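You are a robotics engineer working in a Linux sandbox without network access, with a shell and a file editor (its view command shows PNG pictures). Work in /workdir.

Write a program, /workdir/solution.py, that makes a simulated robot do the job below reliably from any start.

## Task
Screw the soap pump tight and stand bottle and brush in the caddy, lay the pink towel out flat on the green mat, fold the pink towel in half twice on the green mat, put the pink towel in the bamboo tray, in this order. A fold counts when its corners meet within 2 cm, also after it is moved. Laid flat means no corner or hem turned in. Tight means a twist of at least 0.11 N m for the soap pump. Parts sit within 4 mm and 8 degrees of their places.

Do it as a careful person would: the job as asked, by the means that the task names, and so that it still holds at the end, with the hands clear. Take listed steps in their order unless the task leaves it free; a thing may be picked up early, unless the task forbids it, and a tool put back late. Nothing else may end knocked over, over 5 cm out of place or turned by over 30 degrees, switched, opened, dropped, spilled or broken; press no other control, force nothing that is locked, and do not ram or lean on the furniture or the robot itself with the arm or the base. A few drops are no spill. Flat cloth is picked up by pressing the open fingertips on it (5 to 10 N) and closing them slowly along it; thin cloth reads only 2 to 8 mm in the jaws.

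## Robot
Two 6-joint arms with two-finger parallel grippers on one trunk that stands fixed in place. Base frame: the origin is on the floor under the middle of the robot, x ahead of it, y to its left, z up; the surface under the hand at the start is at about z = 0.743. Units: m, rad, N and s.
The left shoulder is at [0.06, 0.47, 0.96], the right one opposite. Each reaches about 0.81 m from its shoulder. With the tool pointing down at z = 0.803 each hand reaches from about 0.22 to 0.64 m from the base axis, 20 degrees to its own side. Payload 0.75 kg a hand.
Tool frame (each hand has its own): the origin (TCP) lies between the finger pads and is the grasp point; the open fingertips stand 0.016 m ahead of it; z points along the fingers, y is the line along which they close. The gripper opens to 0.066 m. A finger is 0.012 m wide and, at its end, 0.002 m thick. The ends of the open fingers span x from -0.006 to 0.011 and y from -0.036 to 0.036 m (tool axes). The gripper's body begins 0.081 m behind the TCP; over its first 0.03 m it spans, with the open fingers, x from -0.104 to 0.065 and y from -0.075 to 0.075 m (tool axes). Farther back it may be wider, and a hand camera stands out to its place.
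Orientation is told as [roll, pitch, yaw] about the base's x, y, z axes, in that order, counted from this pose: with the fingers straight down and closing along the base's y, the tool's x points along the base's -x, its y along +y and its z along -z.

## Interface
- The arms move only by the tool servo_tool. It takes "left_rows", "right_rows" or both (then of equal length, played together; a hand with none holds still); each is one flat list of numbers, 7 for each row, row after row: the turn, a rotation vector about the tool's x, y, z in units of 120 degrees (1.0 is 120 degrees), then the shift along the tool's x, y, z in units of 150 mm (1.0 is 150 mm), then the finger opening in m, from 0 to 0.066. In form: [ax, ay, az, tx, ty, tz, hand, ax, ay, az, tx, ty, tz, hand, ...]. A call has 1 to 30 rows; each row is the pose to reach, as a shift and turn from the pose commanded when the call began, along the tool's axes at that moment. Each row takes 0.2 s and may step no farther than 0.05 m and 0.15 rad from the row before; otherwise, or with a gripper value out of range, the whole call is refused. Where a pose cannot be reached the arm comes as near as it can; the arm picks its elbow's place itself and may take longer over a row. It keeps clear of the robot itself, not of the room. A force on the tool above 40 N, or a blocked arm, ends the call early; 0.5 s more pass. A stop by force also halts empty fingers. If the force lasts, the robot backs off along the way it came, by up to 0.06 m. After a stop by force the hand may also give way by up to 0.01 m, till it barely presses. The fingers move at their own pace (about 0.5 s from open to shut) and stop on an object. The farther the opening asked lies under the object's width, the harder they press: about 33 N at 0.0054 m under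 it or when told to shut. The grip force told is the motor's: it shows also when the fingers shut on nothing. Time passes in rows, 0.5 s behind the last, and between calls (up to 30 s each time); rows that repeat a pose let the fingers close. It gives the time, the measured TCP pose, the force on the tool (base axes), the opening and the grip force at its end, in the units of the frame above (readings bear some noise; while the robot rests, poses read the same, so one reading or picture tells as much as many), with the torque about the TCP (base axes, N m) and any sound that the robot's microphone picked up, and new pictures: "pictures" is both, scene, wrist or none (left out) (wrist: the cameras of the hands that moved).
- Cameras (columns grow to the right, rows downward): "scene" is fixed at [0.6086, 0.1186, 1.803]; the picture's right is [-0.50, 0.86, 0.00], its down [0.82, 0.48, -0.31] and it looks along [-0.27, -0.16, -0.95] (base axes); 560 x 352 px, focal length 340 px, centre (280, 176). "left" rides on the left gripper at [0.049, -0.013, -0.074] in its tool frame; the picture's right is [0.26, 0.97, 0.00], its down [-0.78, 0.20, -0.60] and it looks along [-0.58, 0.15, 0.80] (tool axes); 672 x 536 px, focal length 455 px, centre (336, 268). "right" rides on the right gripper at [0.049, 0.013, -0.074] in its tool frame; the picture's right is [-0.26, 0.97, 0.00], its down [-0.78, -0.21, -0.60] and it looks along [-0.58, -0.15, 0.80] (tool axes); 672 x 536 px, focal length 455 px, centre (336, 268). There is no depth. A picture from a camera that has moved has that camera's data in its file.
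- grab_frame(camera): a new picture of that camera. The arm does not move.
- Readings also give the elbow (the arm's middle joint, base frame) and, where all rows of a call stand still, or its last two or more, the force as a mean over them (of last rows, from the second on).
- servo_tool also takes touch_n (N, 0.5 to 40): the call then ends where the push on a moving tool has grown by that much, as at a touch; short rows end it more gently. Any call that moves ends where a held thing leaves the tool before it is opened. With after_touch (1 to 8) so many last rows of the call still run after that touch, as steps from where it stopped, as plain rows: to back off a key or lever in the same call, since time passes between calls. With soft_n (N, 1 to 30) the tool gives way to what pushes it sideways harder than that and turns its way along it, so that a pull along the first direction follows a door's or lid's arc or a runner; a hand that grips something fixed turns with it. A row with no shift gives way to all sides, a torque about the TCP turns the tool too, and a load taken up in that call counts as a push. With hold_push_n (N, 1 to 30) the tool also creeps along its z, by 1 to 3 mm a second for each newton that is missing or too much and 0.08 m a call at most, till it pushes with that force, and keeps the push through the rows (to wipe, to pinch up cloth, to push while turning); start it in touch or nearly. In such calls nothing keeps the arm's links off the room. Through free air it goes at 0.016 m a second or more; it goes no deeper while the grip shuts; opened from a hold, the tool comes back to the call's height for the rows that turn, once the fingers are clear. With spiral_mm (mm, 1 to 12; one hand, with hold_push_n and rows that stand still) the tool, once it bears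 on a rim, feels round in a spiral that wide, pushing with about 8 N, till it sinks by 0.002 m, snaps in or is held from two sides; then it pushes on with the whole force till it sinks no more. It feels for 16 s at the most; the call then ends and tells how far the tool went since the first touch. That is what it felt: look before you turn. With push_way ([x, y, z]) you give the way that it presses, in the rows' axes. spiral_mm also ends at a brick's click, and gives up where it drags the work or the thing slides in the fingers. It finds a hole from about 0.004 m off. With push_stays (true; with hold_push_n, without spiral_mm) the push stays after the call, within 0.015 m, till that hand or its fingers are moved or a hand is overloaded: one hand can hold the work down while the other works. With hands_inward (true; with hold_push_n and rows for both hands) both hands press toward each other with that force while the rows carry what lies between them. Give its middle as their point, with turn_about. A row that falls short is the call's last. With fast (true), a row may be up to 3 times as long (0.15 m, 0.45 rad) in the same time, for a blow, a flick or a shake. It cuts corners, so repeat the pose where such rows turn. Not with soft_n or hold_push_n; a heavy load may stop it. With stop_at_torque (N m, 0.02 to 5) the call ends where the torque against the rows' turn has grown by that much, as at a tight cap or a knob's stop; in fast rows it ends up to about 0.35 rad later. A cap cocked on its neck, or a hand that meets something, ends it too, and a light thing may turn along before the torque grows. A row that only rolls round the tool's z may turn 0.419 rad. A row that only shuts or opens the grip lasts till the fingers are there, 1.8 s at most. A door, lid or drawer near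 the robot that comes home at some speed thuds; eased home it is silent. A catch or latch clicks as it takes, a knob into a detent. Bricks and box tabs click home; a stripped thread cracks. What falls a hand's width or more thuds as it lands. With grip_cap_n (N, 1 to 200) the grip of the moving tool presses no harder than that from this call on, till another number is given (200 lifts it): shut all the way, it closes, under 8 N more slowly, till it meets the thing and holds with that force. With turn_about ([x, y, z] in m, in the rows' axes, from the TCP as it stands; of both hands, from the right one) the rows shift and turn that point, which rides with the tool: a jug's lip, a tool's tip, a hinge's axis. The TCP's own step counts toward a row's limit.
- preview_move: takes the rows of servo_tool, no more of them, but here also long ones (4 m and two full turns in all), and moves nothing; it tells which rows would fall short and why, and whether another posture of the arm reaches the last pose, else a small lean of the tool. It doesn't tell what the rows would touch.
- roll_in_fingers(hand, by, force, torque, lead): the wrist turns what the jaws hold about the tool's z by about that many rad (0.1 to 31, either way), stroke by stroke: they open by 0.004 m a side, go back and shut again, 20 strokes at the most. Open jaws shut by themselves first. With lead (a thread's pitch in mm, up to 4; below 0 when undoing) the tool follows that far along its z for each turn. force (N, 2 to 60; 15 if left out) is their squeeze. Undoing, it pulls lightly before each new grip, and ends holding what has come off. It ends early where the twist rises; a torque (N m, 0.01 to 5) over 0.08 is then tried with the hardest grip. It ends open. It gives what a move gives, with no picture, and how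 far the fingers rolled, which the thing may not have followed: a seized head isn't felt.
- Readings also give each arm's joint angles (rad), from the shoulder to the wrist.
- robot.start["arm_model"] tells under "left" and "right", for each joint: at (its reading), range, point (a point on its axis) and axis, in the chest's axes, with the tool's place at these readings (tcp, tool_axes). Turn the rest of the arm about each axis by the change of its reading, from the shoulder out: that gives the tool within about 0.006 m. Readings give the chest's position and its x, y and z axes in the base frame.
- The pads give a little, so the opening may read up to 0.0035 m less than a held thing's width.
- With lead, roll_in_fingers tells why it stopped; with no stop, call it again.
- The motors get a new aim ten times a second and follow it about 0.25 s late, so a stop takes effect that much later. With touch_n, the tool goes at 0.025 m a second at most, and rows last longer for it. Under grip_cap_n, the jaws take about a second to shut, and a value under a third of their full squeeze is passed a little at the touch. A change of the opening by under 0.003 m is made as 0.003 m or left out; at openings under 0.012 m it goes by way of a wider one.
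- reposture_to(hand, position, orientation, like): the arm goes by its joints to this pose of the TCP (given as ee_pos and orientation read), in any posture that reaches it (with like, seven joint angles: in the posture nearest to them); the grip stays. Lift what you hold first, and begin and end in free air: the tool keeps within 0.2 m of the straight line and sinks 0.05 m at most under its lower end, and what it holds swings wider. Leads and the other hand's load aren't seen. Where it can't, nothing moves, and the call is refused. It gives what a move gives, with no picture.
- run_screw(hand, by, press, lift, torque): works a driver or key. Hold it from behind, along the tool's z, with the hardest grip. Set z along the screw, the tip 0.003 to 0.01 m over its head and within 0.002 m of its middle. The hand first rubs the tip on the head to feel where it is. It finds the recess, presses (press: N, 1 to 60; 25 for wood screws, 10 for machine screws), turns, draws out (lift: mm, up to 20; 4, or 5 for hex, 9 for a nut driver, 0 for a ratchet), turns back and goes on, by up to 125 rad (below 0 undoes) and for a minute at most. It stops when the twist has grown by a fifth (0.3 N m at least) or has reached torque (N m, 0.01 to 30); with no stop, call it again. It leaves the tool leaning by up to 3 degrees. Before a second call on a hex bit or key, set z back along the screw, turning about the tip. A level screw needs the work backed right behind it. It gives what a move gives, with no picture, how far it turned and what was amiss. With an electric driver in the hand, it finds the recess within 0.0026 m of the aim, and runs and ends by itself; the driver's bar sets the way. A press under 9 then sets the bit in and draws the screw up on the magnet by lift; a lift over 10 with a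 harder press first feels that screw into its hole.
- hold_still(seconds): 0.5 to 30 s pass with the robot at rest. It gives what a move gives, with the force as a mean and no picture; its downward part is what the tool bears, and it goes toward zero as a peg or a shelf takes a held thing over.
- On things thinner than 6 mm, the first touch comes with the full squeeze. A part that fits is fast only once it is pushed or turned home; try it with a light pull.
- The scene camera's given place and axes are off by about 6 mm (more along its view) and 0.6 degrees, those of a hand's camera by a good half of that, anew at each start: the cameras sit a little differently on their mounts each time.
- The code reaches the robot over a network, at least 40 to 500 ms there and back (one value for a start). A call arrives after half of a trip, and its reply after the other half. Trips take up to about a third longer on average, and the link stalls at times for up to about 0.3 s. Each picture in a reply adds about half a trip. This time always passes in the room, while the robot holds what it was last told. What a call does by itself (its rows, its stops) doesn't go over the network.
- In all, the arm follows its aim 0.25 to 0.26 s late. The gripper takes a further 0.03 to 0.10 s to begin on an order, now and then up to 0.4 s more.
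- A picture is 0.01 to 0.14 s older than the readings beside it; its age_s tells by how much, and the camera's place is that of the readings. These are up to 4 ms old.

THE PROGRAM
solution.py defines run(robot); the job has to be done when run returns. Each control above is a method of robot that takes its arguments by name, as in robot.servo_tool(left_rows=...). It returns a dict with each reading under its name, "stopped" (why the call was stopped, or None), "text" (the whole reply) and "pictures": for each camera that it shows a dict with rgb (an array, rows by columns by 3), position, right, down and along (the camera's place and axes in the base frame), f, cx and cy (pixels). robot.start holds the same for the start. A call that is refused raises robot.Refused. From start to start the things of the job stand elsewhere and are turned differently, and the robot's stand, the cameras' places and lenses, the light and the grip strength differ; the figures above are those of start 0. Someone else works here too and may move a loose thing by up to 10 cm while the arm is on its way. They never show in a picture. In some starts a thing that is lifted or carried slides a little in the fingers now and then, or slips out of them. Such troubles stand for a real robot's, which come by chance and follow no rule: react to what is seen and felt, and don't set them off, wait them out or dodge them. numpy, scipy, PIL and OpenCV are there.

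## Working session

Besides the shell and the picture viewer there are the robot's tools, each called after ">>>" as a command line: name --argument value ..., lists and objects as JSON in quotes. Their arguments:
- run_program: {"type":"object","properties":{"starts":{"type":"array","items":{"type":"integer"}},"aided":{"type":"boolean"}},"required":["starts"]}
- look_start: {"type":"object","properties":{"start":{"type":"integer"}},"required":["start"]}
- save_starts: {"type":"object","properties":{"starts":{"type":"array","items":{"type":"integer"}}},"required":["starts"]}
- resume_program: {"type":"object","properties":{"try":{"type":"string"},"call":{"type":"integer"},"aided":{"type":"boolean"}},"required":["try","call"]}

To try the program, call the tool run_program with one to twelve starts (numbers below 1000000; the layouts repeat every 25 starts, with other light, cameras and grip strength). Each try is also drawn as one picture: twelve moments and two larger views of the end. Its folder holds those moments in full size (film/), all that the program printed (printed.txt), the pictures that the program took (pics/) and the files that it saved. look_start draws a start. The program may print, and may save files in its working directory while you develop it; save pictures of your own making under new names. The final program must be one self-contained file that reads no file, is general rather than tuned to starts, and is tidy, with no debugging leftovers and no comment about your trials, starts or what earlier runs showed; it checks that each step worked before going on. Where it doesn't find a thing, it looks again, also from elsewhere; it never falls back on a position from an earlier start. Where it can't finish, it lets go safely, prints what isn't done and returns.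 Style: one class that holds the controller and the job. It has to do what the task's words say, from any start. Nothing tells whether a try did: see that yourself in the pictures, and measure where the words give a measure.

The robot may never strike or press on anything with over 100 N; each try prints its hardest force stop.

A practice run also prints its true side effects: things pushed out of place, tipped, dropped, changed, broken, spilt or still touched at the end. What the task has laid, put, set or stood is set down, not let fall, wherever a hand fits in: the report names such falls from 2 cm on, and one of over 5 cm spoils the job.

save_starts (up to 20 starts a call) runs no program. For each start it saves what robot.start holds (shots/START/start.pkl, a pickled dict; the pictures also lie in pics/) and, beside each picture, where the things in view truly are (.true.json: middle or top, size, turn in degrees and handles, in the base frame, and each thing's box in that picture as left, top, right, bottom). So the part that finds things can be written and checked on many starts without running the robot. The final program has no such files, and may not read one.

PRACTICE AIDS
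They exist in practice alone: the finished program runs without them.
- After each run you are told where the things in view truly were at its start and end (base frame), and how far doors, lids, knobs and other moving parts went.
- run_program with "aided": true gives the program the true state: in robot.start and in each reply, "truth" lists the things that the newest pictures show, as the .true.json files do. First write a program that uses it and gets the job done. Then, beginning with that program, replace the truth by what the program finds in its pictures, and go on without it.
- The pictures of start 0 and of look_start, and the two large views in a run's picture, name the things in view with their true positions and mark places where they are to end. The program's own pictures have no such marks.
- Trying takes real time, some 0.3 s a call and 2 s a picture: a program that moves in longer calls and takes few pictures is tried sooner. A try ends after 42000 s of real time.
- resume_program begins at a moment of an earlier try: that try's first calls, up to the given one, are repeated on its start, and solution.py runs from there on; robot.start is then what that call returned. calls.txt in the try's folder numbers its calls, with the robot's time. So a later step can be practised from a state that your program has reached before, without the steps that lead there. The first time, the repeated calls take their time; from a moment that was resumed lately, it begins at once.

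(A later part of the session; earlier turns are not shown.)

```bash
cd /workdir; cat dev/src/j_motion.py dev/src/z_run.py
```

```text
class Job:
    """The controller of both arms, and the steps of the job."""

    def __init__(self, robot):
        self.robot = robot
        self.reading = robot.start
        self.arm = {hand: self.describe_arm(hand) for hand in HANDS}
        self.white = {}
        self.scene_error = np.zeros(6)
        self.mat = None
        self.things = {}
        self.held = None
        self.cargo = None
        self.laid_by = -1
        self.steps_done = 0

    def describe_arm(self, hand):
        start, side = self.robot.start, SIDE[hand]
        links = arm_links(start["arm_model"][hand], np.array(start["chest position"]))
        joints = np.delete(start[hand + "_joint angles"], 2)
        right, along = unit(np.array([0.2558 * side, 0.9667, 0])), unit(np.array([-0.577, 0.1526 * side, 0.8024]))
        picture = start["pictures"][hand]
        camera = SimpleNamespace(position=np.array([0.0485, -0.013 * side, -0.074]),
                                 axes=np.c_[right, np.cross(along, right), along], f=picture["f"],
                                 centre=np.array([picture["cx"], picture["cy"]]) - 0.5)
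        return SimpleNamespace(links=links, camera=camera, offset=np.zeros(6), goal=joints, command=joints,
                               way=np.zeros(6), bias=np.zeros((2, 6)), sure=False, opening=start[hand + "_grip_width"])

    # ------------------------------------------------------------ where the arms are

    def read_joints(self, hand):
        """Joint angles as the motors tell them, refined by the more finely resolved pose reading."""
        rough = np.delete(self.reading[hand + "_joint angles"], 2)
        axes = Rotation.from_euler("xyz", self.reading[hand + "_orientation"]).as_matrix() @ DOWNWARD
        fine = inverse(self.arm[hand].links, np.array(self.reading[hand + "_ee_pos"]), axes, rough, -0.1)
        return fine if fine is not None and np.abs(fine - rough).max() < 0.006 else rough

    def joints(self, hand):
        return self.read_joints(hand) + self.arm[hand].offset

    def pose(self, hand):
        return forward(self.arm[hand].links, self.joints(hand))

    def goal(self, hand):
        return forward(self.arm[hand].links, self.arm[hand].goal)

    def width(self, hand):
        return self.reading[hand + "_grip_width"]

    def solve(self, hand, position, axes, near=None, margin=0.11):
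        arm = self.arm[hand]
        return inverse(arm.links, position, axes, arm.goal if near is None else near, margin)

    def outward(self, hand, point):
        return heading(point - self.arm[hand].links.shoulder)

    def within_reach(self, hand, position, axes):
        links = self.arm[hand].links
        slack = links.upper + links.fore - norm(position - links.hand * axes[:, 2] - links.shoulder)
        return slack > 0.015 and self.solve(hand, position, axes) is not None

    # ------------------------------------------------------------ moving

    def line(self, hand, position, axes=None, step=0.035, start=None):
        """Joint angles along a straight line to a pose."""
        joints = self.arm[hand].goal if start is None else start
        origin, first = forward(self.arm[hand].links, joints)
        swing = np.zeros(3) if axes is None else turn_of(axes @ first.T)
        count = 1 + int(max(norm(position - origin) / step, norm(swing) / (3.5 * step)))
        path = []
        for share in np.arange(1, count + 1) / count:
            joints = self.solve(hand, origin + share * (position - origin), turn(share * swing) @ first, joints, 0.06)
            if joints is None:
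                raise RuntimeError(f"the {hand} hand cannot reach {np.round(position, 3)}")
            path.append(joints)
        return path

    def arc(self, hand, joints, step=0.04, start=None):
        """Joint angles along a straight line in joint space."""
        first = self.arm[hand].goal if start is None else start
        poses = [forward(self.arm[hand].links, first + share * (joints - first)) for share in np.linspace(0, 1, 9)]
        pace = max(max(norm(b[0] - a[0]) / step, norm(turn_of(b[1] @ a[1].T)) / (3.4 * step))
                   for a, b in zip(poses, poses[1:]))
        count = 1 + int(max(8 * pace, np.abs(joints - first).max() / 0.25))
        return list(first + np.arange(1, count + 1)[:, None] / count * (joints - first))

    def commands(self, hand, path):
        """The joint commands that make the sagging, sticking joints follow a path."""
        arm = self.arm[hand]
        previous, way, result = self.joints(hand), arm.way, []
        for joints in path:
            way = np.clip(way + (joints - previous) / 0.004, -1, 1)
            sag, band = sag_and_friction(arm.links, joints)
            bias = arm.bias[0] * (1 - way) / 2 + arm.bias[1] * (1 + way) / 2
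            result.append(np.clip(joints - arm.offset - sag + way * band - bias,
                                  arm.links.limits[:, 0] + 0.01, arm.links.limits[:, 1] - 0.01))
            previous = joints
        arm.way = way
        return result

    def follow(self, paths, openings=None, free=True, **options):
        """Plays joint paths of one or both hands together. Returns why the robot stopped, if it did."""
        count = max(len(path) for path in paths.values())
        tracks = {}
        for hand, path in paths.items():
            arm = self.arm[hand]
            path = list(path) + [path[-1]] * (count - len(path))
            wanted = np.broadcast_to((openings or {}).get(hand, arm.opening), count)
            tracks[hand] = np.c_[[arm.command] + self.commands(hand, path), np.r_[wanted[0], wanted]]
            arm.goal, arm.opening = path[-1], float(wanted[-1])
        stopped = self.play(tracks, **options)
        for hand in paths:
            arm = self.arm[hand]
            if stopped or "hold_push_n" in options or "soft_n" in options:
                arm.goal = self.joints(hand)
            elif free:
                error = np.clip(self.joints(hand) - arm.goal, -0.03, 0.03) * (np.abs(arm.way) == 1)
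                arm.bias = np.clip(arm.bias + error * np.where([arm.way < 0, arm.way > 0], 1.0, 0.4), -0.05, 0.05)
        return stopped

    def play(self, tracks, turn_limit=0.145, **options):
        """Sends tracks of joint commands and openings, split into steps and calls that the robot accepts."""
        pieces = 1
        for hand, track in tracks.items():
            poses = [forward(self.arm[hand].links, row[:6]) for row in track]
            pieces = np.maximum(pieces, [1 + int(max(norm(b[0] - a[0]) / 0.048, norm(turn_of(b[1] @ a[1].T)) / turn_limit))
                                         for a, b in zip(poses, poses[1:])])
        times = np.concatenate([k + np.arange(1, n + 1) / n for k, n in enumerate(pieces)])
        for first in range(0, len(times), 30):
            sent, rows = {}, {}
            for hand, track in tracks.items():
                arm = self.arm[hand]
                sent[hand] = np.array([np.interp(times[first:first + 30], np.arange(len(track)), column)
                                       for column in track.T]).T
                origin, frame = forward(arm.links, arm.command)
                rows[hand + "_rows"] = []
                for row in sent[hand]:
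                    position, axes = forward(arm.links, row[:6])
                    rows[hand + "_rows"] += np.r_[turn_of(frame.T @ axes) / np.radians(120),
                                                  (position - origin) @ frame / 0.15, np.clip(row[6], 0, OPEN)].tolist()
            self.reading = self.robot.servo_tool(**rows, **options)
            stopped = self.reading["stopped"] or ("out of reach" if "out of reach" in self.reading["text"] else None)
            for hand in tracks:
                self.track_command(hand, sent[hand][:, :6], stopped, options)
            if stopped:
                return stopped
        return None

    def track_command(self, hand, sent, stopped, options):
        """Works out what the arm is now commanded to, also where a call ended early or gave way."""
        arm = self.arm[hand]
        yielded = "hold_push_n" in options or "soft_n" in options
        if not stopped and not yielded:
            arm.command = sent[-1]
            return
        joints = self.read_joints(hand)
        neutral = joints - sag_and_friction(arm.links, joints)[0]
        command = sent[-1]
        if stopped:
            track = np.vstack([arm.command, sent])
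            dense = np.vstack([np.linspace(a, b, 20) for a, b in zip(track, track[1:])])
            command = dense[np.argmin(norm((dense - neutral) * [1, 1, 1, 0.3, 0.3, 0.3]))]
        if yielded:
            position, axes = forward(arm.links, neutral)
            position = position + axes[:, 2] * (0.009 + options.get("hold_push_n", 0) / 1400)
            estimate = inverse(arm.links, position, forward(arm.links, command)[1], command, -0.1)
            command = neutral if estimate is None else estimate
        arm.command, arm.way, arm.bias, arm.sure = command, np.zeros(6), arm.bias - arm.bias.mean(0), False

    def resync(self, hand):
        """In free air, makes the arm's command exactly what the controller takes it to be."""
        arm = self.arm[hand]
        position, axes = forward(arm.links, arm.command)
        try:
            self.reading = self.robot.reposture_to(
                hand=hand, position=position.tolist(), like=np.insert(arm.command, 2, 0).tolist(),
                orientation=Rotation.from_matrix(axes @ DOWNWARD).as_euler("xyz").tolist())
        except self.robot.Refused:
            return
        arm.bias, arm.sure = arm.bias - arm.bias.mean(0), True

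    def move(self, hand, position, axes=None, opening=None, step=0.035, **options):
        return self.follow({hand: self.line(hand, position, axes, step)},
                           None if opening is None else {hand: opening}, **options)

    def swing(self, hand, position, axes, opening=None):
        """Goes to a pose through free air by the shortest way of the joints."""
        joints = self.solve(hand, position, axes)
        if joints is None:
            raise RuntimeError(f"the {hand} hand cannot reach {np.round(position, 3)}")
        for _ in range(2):
            stopped = self.follow({hand: self.arc(hand, joints)}, None if opening is None else {hand: opening})
            if self.arm[hand].sure:
                break
            self.resync(hand)
        return stopped

    def travel(self, hand, position, axes, opening=None):
        """Goes to a pose over the top of whatever stands on the table."""
        here, frame = self.goal(hand)
        if norm((position - here)[:2]) < 0.03 and norm(turn_of(axes @ frame.T)) < 0.3 and self.arm[hand].sure:
            return self.move(hand, position, axes, opening)
        if here[2] < SAFE_Z - 0.01:
            self.move(hand, self.pulled_in(hand, at_height(here, SAFE_Z), frame), step=0.045)
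        self.swing(hand, self.pulled_in(hand, at_height(position, max(position[2], SAFE_Z)), axes), axes, opening)
        if position[2] < SAFE_Z:
            self.move(hand, position)

    def pulled_in(self, hand, position, axes):
        """A position, brought nearer to the shoulder if it is out of reach."""
        for pull in np.arange(0, 0.15, 0.005):
            nearer = position - pull * level(self.outward(hand, position))
            if self.within_reach(hand, nearer, axes):
                return nearer
        return position

    def settle(self, hand, sideways=0.001, upright=0.003, tries=6):
        """Nudges the command until the tool really stands at its goal."""
        for _ in range(tries):
            error = self.pose(hand)[0] - self.goal(hand)[0]
            if norm(error[:2]) < sideways and abs(error[2]) < upright:
                return
            self.follow({hand: [self.arm[hand].goal]})

    def set_fingers(self, hand, opening, rows=3, **options):
        """Moves the fingers and leaves the arm's command as it is."""
        arm = self.arm[hand]
        arm.opening = opening
        self.play({hand: np.tile(np.r_[arm.command, opening], (rows + 1, 1))}, **options)
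        if "hold_push_n" in options:
            arm.goal = self.joints(hand)
        return self.width(hand)

    def roll(self, hand, angle, pace=0.38, **options):
        """Turns only the last joint, clockwise as the hand sees it. Returns the angle turned, and any stop."""
        arm = self.arm[hand]
        sense, before = arm.links.sense[5], self.read_joints(hand)[5]
        track = np.tile(np.r_[arm.command, arm.opening], (2 + int(abs(angle) / pace), 1))
        track[:, 5] += np.linspace(0, angle * sense, len(track))
        stopped = self.play({hand: track}, 0.41, **options)
        arm.goal = np.r_[arm.goal[:5], self.joints(hand)[5]]
        return (self.read_joints(hand)[5] - before) * sense, stopped

    def roll_room(self, hand):
        """How far the last joint can still be turned back (negative) and on."""
        arm = self.arm[hand]
        return np.sort((arm.links.limits[5] + [0.12, -0.12] - arm.command[5]) * arm.links.sense[5])

    def park(self, *hands):
        for _ in range(2):
            if not self.follow({hand: self.arc(hand, PARK_POSTURE) for hand in hands}):
                return
            for hand in hands:
                self.resync(hand)

    # ------------------------------------------------------------ cameras

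    def hand_view(self, hand, joints):
        camera = self.arm[hand].camera
        position, axes = forward(self.arm[hand].links, joints)
        return SimpleNamespace(position=position + axes @ camera.position, axes=axes @ camera.axes,
                               f=camera.f, centre=camera.centre, name=hand)

    def look(self, name):
        """A new picture with its camera's corrected place."""
        reply = self.robot.grab_frame(camera=name)
        self.reading = {**self.reading, **reply}
        picture = reply["pictures"][name]
        if name == "scene":
            view = SimpleNamespace(position=np.array(picture["position"]), f=picture["f"], name=name,
                                   axes=np.c_[picture["right"], picture["down"], picture["along"]],
                                   centre=np.array([picture["cx"], picture["cy"]]) - 0.5)
            view = shifted(view, self.scene_error)
        else:
            view = self.hand_view(name, self.joints(name))
            view.opening, view.mount = self.width(name), self.arm[name].camera
        view.rgb, view.white = picture["rgb"], self.white.get(name)
        return view

    def calibrate(self):
        """Finds the mat, the cameras' true places and the joints' zero errors from the mat's edges."""
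        for hand in HANDS:
            self.resync(hand)
        self.follow({hand: self.line(hand, at_height(self.goal(hand)[0], 1.05)) for hand in HANDS},
                    dict.fromkeys(HANDS, OPEN))
        shots = {hand: [] for hand in HANDS}
        for posture in SURVEY_POSTURES:
            self.follow({hand: self.arc(hand, posture) + [posture] for hand in HANDS})
            for hand in HANDS:
                rgb = self.look(hand).rgb
                shots[hand].append((self.read_joints(hand), rgb, *mat_border(rgb, 5)))
        self.park(*HANDS)
        scene = self.look("scene")
        border, table = mat_border(scene.rgb, 3)
        if len(border) < 30:
            raise RuntimeError("the green mat is not in view")
        self.white["scene"] = np.median(table, 0)
        for hand in HANDS:
            table = np.vstack([shot[3] for shot in shots[hand]])
            self.white[hand] = np.median(table, 0)
            mean = np.mean([shot[1][..., 1] for shot in shots[hand]], 0, dtype=np.float32)
            self.arm[hand].camera = fit_mount(self.arm[hand].camera, cv2.GaussianBlur(mean, (0, 0), 1))
        self.fit_arms(shots, scene, border)

    def fit_arms(self, shots, scene, border):
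        flat = on_plane(scene, border, MAT_Z)[:, :2]
        middle, size, angle = cv2.minAreaRect(flat.astype(np.float32))
        first = np.r_[middle, wrap(np.radians(angle) + (size[0] > size[1]) * np.pi / 2, np.pi)]
        cameras = {hand: self.arm[hand].camera for hand in HANDS}
        spread = np.r_[[0.05] * 3, [0.008] * 3, [0.01] * 3,
                       ([0.02, 0.008, 0.008, 0.03, 0.03, 0.04] + [0.0003] * 3 + [0.002] * 3) * 2]

        def misfit(x):
            mat = first + x[:3]
            parts = [x / spread * 3, border_misfit(shifted(scene, x[3:9]), border, mat)]
            for hand, own in zip(HANDS, x[9:].reshape(2, 12)):
                self.arm[hand].camera = shifted(cameras[hand], own[6:])
                parts += [border_misfit(self.hand_view(hand, joints + own[:6]), pixels[::2], mat)
                          for joints, _, pixels, _ in shots[hand]]
            return np.concatenate(parts)

        def robust(x, scale):
            values = misfit(x)
            seen = values[len(x):]
            return np.r_[values[:len(x)], np.sign(seen) * scale * np.sqrt(np.log1p((seen / scale) ** 2))]

        x = np.zeros(len(spread))
        for scale in (20, 5, 1.5):
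            x = least_squares(robust, x, args=(scale,), x_scale=spread, max_nfev=12).x
        if np.median(np.abs(misfit(x))) > 1.5:
            raise RuntimeError("the cameras do not agree on where the mat is")
        self.mat, self.scene_error = first + x[:3], x[3:9]
        for hand, own in zip(HANDS, x[9:].reshape(2, 12)):
            self.arm[hand].offset = own[:6]
            self.arm[hand].goal = self.arm[hand].goal + own[:6]



def run(robot):
    Job(robot).work()
```

```bash
cd /workdir; sed -n 238,270p dev/src/p_towel.py; cat dev/src/c_cloth.py; cat dev/devbase.py | head -80
```

```text
            if pink_mask(view).sum() < 4000:
                self.carry_cloth({holder: [at_height(below, 1.3)]})
                view = self.look(taker)
            first, plumb = lowest_ray(view), (self.fingertip(holder), UP)
            tip = meeting_point([first, plumb], [1, 0.01])
            axes = tool_axes(self.outward(taker, tip) + aside * side, np.pi / 2)
            self.swing(taker, tip - 0.03 * UP - 0.16 * axes[:, 2], axes)
            tip = meeting_point([first, plumb, lowest_ray(self.look(taker))], [1, 0.01, 3])
            self.move(taker, tip - 0.015 * UP - 0.075 * axes[:, 2], step=0.025)
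            view = self.look(taker)
            tip = meeting_point([first, plumb, lowest_ray(view)], [1, 0.01, 3])
            aim = hanging_middle(view, tip, axes[:, 2], bite) + 0.004 * axes[:, 2] - PAD_X * axes[:, 0]
            self.say("tip", mm(tip), mm(aim - tip)); self.tw()
            path = self.line(taker, aim - 0.015 * UP, step=0.025)
            self.follow({taker: path + path[-1:] + self.line(taker, aim + bite * UP, step=0.014, start=path[-1])})
            self.set_fingers(taker, 0.0, 4, grip_cap_n=200)
            self.say("length", int(1000 * norm(tip - plumb[0])), "width", mm(self.width(taker))); self.tw()
            if self.holds_cloth(taker):
                return norm(tip - plumb[0])
            self.move(taker, tip - 0.13 * axes[:, 2], opening=OPEN)
        raise RuntimeError("the towel's corner could not be taken")

    def side_by_side(self, holder):
        """Brings the hands from one over the other to the same height, the fingers down."""
        ends, paths = {}, {}
        self.carry_cloth({holder: [self.fingertip(holder) + [0, 0.04 * SIDE[holder], -0.09]]})
        for hand in HANDS:
            tip = np.array([0.36, 0.15 * SIDE[hand], 1.1])
            axes = self.reaching(hand, tip, self.unleaned(hand))
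            ends[hand] = self.solve(hand, tip - axes @ FINGERTIP, axes)
        count = max(len(self.arc(hand, ends[hand])) for hand in HANDS)
        stopped = self.follow({hand: resampled(np.array([self.arm[hand].goal, ends[hand]]), count) for hand in HANDS})
        if stopped or not all(self.holds_cloth(hand) for hand in HANDS):

# ---------------------------------------------------------------- the towel in pictures

def finger_mask(view):
    """The part of a hand camera's picture that its own fingers hide."""
    mask = np.zeros(view.rgb.shape[:2], np.uint8)
    if view.name != "scene":
        for edges in finger_edges(view.opening).reshape(2, 3, 2, 3):
            ends = project(view.mount, edges)
            far = ends[:, 0] + 2000 * unit(ends[:, 1] - ends[:, 0])
            cv2.fillConvexPoly(mask, cv2.convexHull(np.int32([ends[0, 0], ends[2, 0], far[0], far[2]])), 1)
    return cv2.dilate(mask, np.ones((13, 13), np.uint8)) > 0


def pink_mask(view):
    bright, red, blue = colours(view.rgb, view.white)
    pink = (red > 0.12) & (red + blue > 0.14) & (blue > -0.12) & (bright * np.expm1(red) > 0.05)
    return (opened(pink, 3) > 0) & ~finger_mask(view)


def cloth_map(views, z):
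    """Two maps of the table: where the towel is, and where it surely is not. Later views overrule earlier ones."""
    cloth, bare = np.zeros((2,) + GRID.shape[:2], bool)
    for view in views:
        pixels = project(view, GRID + z * UP)
        pink = pink_mask(view)
        bright = colours(view.rgb, view.white)[0]
        clear = ((green_mask(view.rgb) > 0) | (bright > 0.5)) & ~finger_mask(view)
        known = cv2.morphologyEx((clear | pink).astype(np.uint8), cv2.MORPH_CLOSE, np.ones((7, 7), np.uint8))
        known = within(pink, pixels) & (sample(known.astype(np.float32), pixels) > 0.99)
        pink = sample(pink.astype(np.float32), pixels) > 0.5
        cloth, bare = np.where(known, pink, cloth), np.where(known, ~pink, bare)
    parts = blobs(cloth, 150)
    if not parts:
        raise RuntimeError("the towel is not in view")
    return binary_fill_holes(parts[0]), bare


def cloth_tip(cloth, direction, near=None):
    """The point of the cloth that lies farthest in a direction, and the way from it into the cloth."""
    points = GRID[cloth]
    if near is not None:
        points = points[norm(points[:, :2] - near[:2]) < 0.06]
    if len(points) < 50:
        raise RuntimeError("the towel's corner is not in view")
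    for _ in range(2):
        tip = points[np.argsort(points @ direction)[-3:]].mean(0)
        direction = unit(tip - points[norm(points - tip) < 0.035].mean(0))
        points = points[norm(points - tip) < 0.05]
    return tip, -direction


def edge_strength(view, start, direction, z):
    """How clearly an edge runs across the cloth from a point, about in a direction."""
    image = np.log(cv2.GaussianBlur(view.rgb.sum(2, dtype=np.float32), (0, 0), 0.6) + 10)
    inside = cv2.erode(pink_mask(view).astype(np.uint8), np.ones((5, 5), np.uint8)).astype(np.float32)
    best = 0.0
    for angle in heading(direction) + np.radians(np.arange(-14, 15, 2)):
        pixels = project(view, at_height(start, z) + np.arange(0.015, 0.06, 0.002)[:, None, None] * level(angle)
                         + np.arange(-0.006, 0.0061, 0.002)[:, None] * level(angle + np.pi / 2))
        weight = sample(inside, pixels).min(1)
        best = max(best, np.ptp(np.diff(sample(image, pixels), axis=1).T @ weight / (weight.sum() + 3)))
    return best


def top_flap(view, middle):
    """Of a towel laid down by two opposite corners: the side on which the upper flap's tip lies, and that tip.

    The upper flap's edge runs on across the lower one from the notch between the two tips."""
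    cloth = cloth_map([view], MAT_Z + LAYER)[0]
    tips = {hand: cloth_tip(cloth & (SIDE[hand] * (GRID[..., 1] - middle) > 0), level(np.pi - 0.35 * SIDE[hand]))[0]
            for hand in HANDS}
    rim = GRID[tuple(np.int32(outline(cloth)).T[::-1])]
    span = tips["left"] - tips["right"]
    share, depth = (rim - tips["right"]) @ span / (span @ span), (rim - tips["right"]) @ np.cross(unit(span), UP)
    notch = rim[np.argmax(np.where((share > 0.2) & (share < 0.8) & (depth < 0.11), depth, -1))]
    hand = max(HANDS, key=lambda hand: edge_strength(view, notch, notch - tips[hand], MAT_Z + LAYER))
    return hand, tips[hand]


def sheet_of(cloth):
    """The smallest rectangle round the cloth: its pose and size, and the cloth's own corners in it."""
    points = GRID[cloth] + MAT_Z * UP
    axes = about_z(wrap(np.radians(cv2.minAreaRect(np.float32(points[:, :2]))[2]), np.pi / 2))
    local = points @ axes
    low, high = np.percentile(local, [0.5, 99.5], axis=0)
    corners = {(i, k): points[np.argsort(local @ [i, k, 0])[-3:]].mean(0) for i in (-1, 1) for k in (-1, 1)}
    return SimpleNamespace(middle=axes @ (low + high) / 2, axes=axes, size=(high - low)[:2] / 0.99 + CELL,
                           corners=corners, points=points, area=len(points) * CELL ** 2)


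def corner_angle(sheet, corner):
    """The angle between the cloth's two edges at a corner."""
    distance = norm(sheet.points - sheet.corners[corner])
    return np.sum((distance > 0.04) & (distance < 0.08)) * CELL ** 2 / ((0.08 ** 2 - 0.04 ** 2) / 2)


def has_open_edge(sheet, side):
    """Whether a whole long edge with two free corners lies on the near (-1) or far (1) side."""
    length = norm(sheet.corners[side, 1] - sheet.corners[side, -1])
    return (sheet.area > 0.58 * TOWEL.prod() and abs(length - TOWEL[1] + 0.015) < 0.035
            and all(1.25 < corner_angle(sheet, (side, k)) < 2.0 for k in (-1, 1)))


def lies_flat(sheet):
    """Whether the cloth shows the towel's full size, with four sharp corners."""
    gaps = [norm(corner - sheet.middle - sheet.axes @ [i * TOWEL[0] / 2, k * TOWEL[1] / 2, 0])
            for (i, k), corner in sheet.corners.items()]
    return sheet.area > 0.975 * TOWEL.prod() and max(gaps) < 0.016


def stack_corner(view, guess, ways):
    """Near a guess, between hems that face two ways: the corner of the top layer, and that of all layers together.

    Seen from the top layer outward, its hem is the first place where the picture darkens sharply."""
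    steps = np.arange(-0.08, 0.06, 0.0005)
    pixels = project(view, guess + steps[:, None, None] * ways[0] + steps[:, None] * ways[1])
    shade = np.log(sample(view.rgb.sum(2, dtype=np.float32), pixels) + 10)
    bare = sample(pink_mask(view).astype(np.float32), pixels) < 0.5
    if bare[40:70, 40:70].mean() > 0.3 or bare[-30:, -30:].mean() < 0.7:
        raise RuntimeError("the towel's corner is not where it should be")
    hems = []
    for shade, bare in ((shade.T, bare.T), (shade, bare)):
        fall = np.maximum(-gaussian_filter(shade, (3, 1.3), order=(0, 1)), 0)
        sharp = fall - (np.roll(fall, 5, 1) + np.roll(fall, -5, 1)) / 2 > 0.016
        last = np.argmax(bare & (steps > -0.05), 1)
        hems.append(steps[[np.minimum(np.argmax((sharp | bare) & (steps > -0.05), 1) + 2, last), last]])
    corners = np.full((2, 2), -0.025)
    for k in (0, 1) * 3:
        along = steps - corners[0, 1 - k]
        for layer, band in enumerate((np.abs(along + 0.015) < 0.01, np.abs(along + 0.024) < 0.012)):
            places, reach = hems[k][layer, band], along[band]
            half = len(places) // 2
            slant = np.median((places[-half:] - places[:half]) / (reach[-half:] - reach[:half]))
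            corners[layer, k] = np.clip(np.median(places - np.clip(slant, -0.2, 0.2) * reach), -0.04, 0.055)
    return guess + corners[0] @ ways, guess + corners.max(0) @ ways


def lowest_ray(view):
    """The line of sight to the lowest point of the hanging towel."""
    parts = blobs(pink_mask(view), 500)
    if not parts:
        raise RuntimeError("the towel slipped from the fingers")
    ray = unit(rays(view, outline(parts[0])))
    return view.position, unit(ray[np.argsort(ray[:, 2])[:8]].mean(0))


def hanging_middle(view, tip, way, height):
    """The hanging towel's tip, shifted across a way of approach toward the middle of the cloth within a height over it."""
    ray = rays(view, np.argwhere(pink_mask(view))[::7, ::-1])
    offsets = view.position + ray * ((tip - view.position) @ way / (ray @ way))[:, None] - tip
    across = np.cross(way, UP)
    aside = np.r_[0, offsets[(offsets[:, 2] < height) & (norm(offsets) < 0.07)] @ across]
    return tip + np.clip(aside.mean(), -0.016, 0.016) * across


def meeting_point(lines, weights):
    """The point nearest to several lines, each given as (origin, direction)."""
    across = [weight * (np.eye(3) - np.outer(way, way)) for (_, way), weight in zip(lines, weights)]
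    return np.linalg.solve(sum(across), sum(matrix @ origin for matrix, (origin, _) in zip(across, lines)))
# ======================= development only =======================
import pickle, time, os, sys
np.set_printoptions(precision=4,suppress=True,linewidth=170)
def mm(v): return np.round(np.asarray(v)*1000,1)
OPTIONS={}
class TimeUp(BaseException): pass
class Dev(Job):
    cap=4500; cycle=0
    def __init__(self,robot):
        self.resumed=robot.start['time_s']>0.5
        self.t0=time.time(); self.lags=[]; self.views=[]; self.verbose=False
        if self.resumed:
            s0=pickle.load(open('/workdir/shots/0/start.pkl','rb')); real=robot.start
            robot.start={**s0,**real,'pictures':s0['pictures'],'arm_model':s0['arm_model']}
        super().__init__(robot)
        try: self.variant=int(os.getcwd().split('start')[-1])
        except Exception: self.variant=0
        self.key='%.4f_%.4f_%.1f'%(robot.start['left_ee_pos'][0],robot.start['right_ee_pos'][1],robot.start['pictures'].get('scene',{}).get('f',0))
        self.truths={t['name']:t for t in robot.start.get('truth',[])}
    def say(self,*a):
        with open('log.txt','a') as f: print('[%5.1f]'%self.reading['time_s'],*a,file=f)
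        if a and str(a[0]).isupper() and a[0]!='TOWEL': print('[%5.1f r%4.0f]'%(self.reading['time_s'],time.time()-self.t0),*a,flush=True)
    def truth(self,name,cam='scene'):
        if cam: self.look(cam)
        return self.truths.get(name)
    def look(self,name):
        v=super().look(name)
        for t in self.reading.get('truth',[]): self.truths[t['name']]=t
        d={k:w for k,w in vars(v).items() if k!='rgb'}; d['t']=self.reading['time_s']; d['truth']=self.reading.get('truth'); d['n']=len(self.views)
        d['pose']={h:self.pose(h) for h in HANDS}; d['white']=self.white.get(name); d['mat']=self.mat; d['width']={h:self.width(h) for h in HANDS}
        os.makedirs('v',exist_ok=True); cv2.imwrite('v/%03d_%s.png'%(d['n'],name),v.rgb[...,::-1]); self.views.append(d); v.n=d['n']
        pickle.dump(self.views,open('views.pkl','wb')); return v
    def follow(self,paths,openings=None,free=True,**o):
        if time.time()-self.t0>self.cap: raise TimeUp()
        before={h:self.read_joints(h) for h in paths}
        s=super().follow(paths,openings,free,**o)
        for h in paths:
            a=self.arm[h]
            if not s and not o and free: self.lags.append((h,before[h],self.read_joints(h),a.command.copy(),a.way.copy(),np.array(paths[h][-2] if len(paths[h])>1 else before[h])-paths[h][-1]))
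            if self.verbose or s: self.say(h,len(paths[h]),'at',mm(self.pose(h)[0]),'err',mm(self.pose(h)[0]-forward(a.links,paths[h][-1])[0]),'F',self.reading[h+'_contact_force'],'w',mm(self.width(h)),(s or '')[:200])
        return s
    def state(self,name):
        pickle.dump({k:v for k,v in vars(self).items() if k not in('variant','robot','reading','t0','views','lags','resumed')},open(name+'.pkl','wb')); self.say('state',name,'time',self.reading['time_s'])
    def restore(self,path): vars(self).update(pickle.load(open('/workdir/runs/'+path+'.pkl','rb')))
    def adopt(self,path,sync=HANDS):
        self.restore(path)
        for h in HANDS:
            a=self.arm[h]; q=self.read_joints(h); a.goal=self.joints(h); a.command=q-sag_and_friction(a.links,q)[0]; a.way=np.zeros(6); a.bias*=0
            a.opening=self.width(h) if self.width(h)>.02 else 0.
            if h in sync: self.resync(h)
    def quick(self):
        f='/workdir/dev/cal/'+self.key+'.pkl'
        if os.path.exists(f):
            c=pickle.load(open(f,'rb')); self.mat,self.scene_error,self.white=c[:3]
            for h in HANDS:
                self.resync(h); self.arm[h].offset,self.arm[h].camera=c[3][h]; self.arm[h].goal=self.arm[h].goal+self.arm[h].offset
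            self.follow({h:self.line(h,at_height(self.goal(h)[0],1.05)) for h in HANDS}); self.park(*HANDS)
        else:
            self.calibrate()
            pickle.dump((self.mat,self.scene_error,self.white,{h:(self.arm[h].offset,self.arm[h].camera) for h in HANDS}),open('cal_'+self.key+'.pkl','wb'))
        self.say('mat',self.mat)
    def tw(self):
        t=self.truth('pink towel')
        if t: self.say('TOWEL',np.int32(mm(t['own_corners'])).tolist(),t['lies_open'],t['top_z'],'tips',[np.int32(mm(self.pose(h)[0]+self.pose(h)[1]@FINGERTIP)).tolist() for h in HANDS],[float(mm(self.width(h))) for h in HANDS])
        return t
    def mark(self,name):
        t=self.truth('pink towel')
        if t: self.say('@'+name,[np.round(mm(t['own_corners']),1).tolist(),{h:mm(self.pose(h)[0]+self.pose(h)[1]@FINGERTIP).tolist() for h in HANDS},{h:float(mm(self.width(h))) for h in HANDS}])
    def true_pose(self,shape):
        t=self.truths.get({'brush':'nail brush','caddy':'stone caddy',FILLED.name:'stone caddy','tray':'bamboo tray',DISPENSER.name:'soap bottle'}.get(shape.name,shape.name))
        return t
    def seen(self,shape,pose,quality=None,before=None):
        t=self.true_pose(shape)
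        if pose is None: self.say('  see',shape.name,'NONE'); return
        c=placed(pose,np.array({'soap pump':[.0055,0,.0215],'caddy':[0,0,.017],FILLED.name:[0,0,.017],'brush':[0,0,.033],'tray':[0,0,.011]}.get(shape.name,[0,0,.054])))
        self.say('  see',shape.name,mm(pose[0]).tolist(),'tilt %.0f'%np.degrees(np.arccos(np.clip(pose[1][2,2],-1,1))),'err',t and mm(c-t['centre']).tolist(),'' if quality is None else 'q %.2f'%quality,'' if before is None else 'moved %s'%mm(pose[0]-before[0]).tolist())
    def truth_line(self,*shapes):
        if not self.truths: return
        self.look('left'); self.say('  true',*[(s.name[-5:],np.int32(mm(t['centre'])).tolist(),t['yaw'],t['tilt']) for s in shapes for t in [self.true_pose(s)] if t],'F',self.reading['left_contact_force'],'T',self.reading['left_ft_torque'])
    def option(self,name,*values):
```

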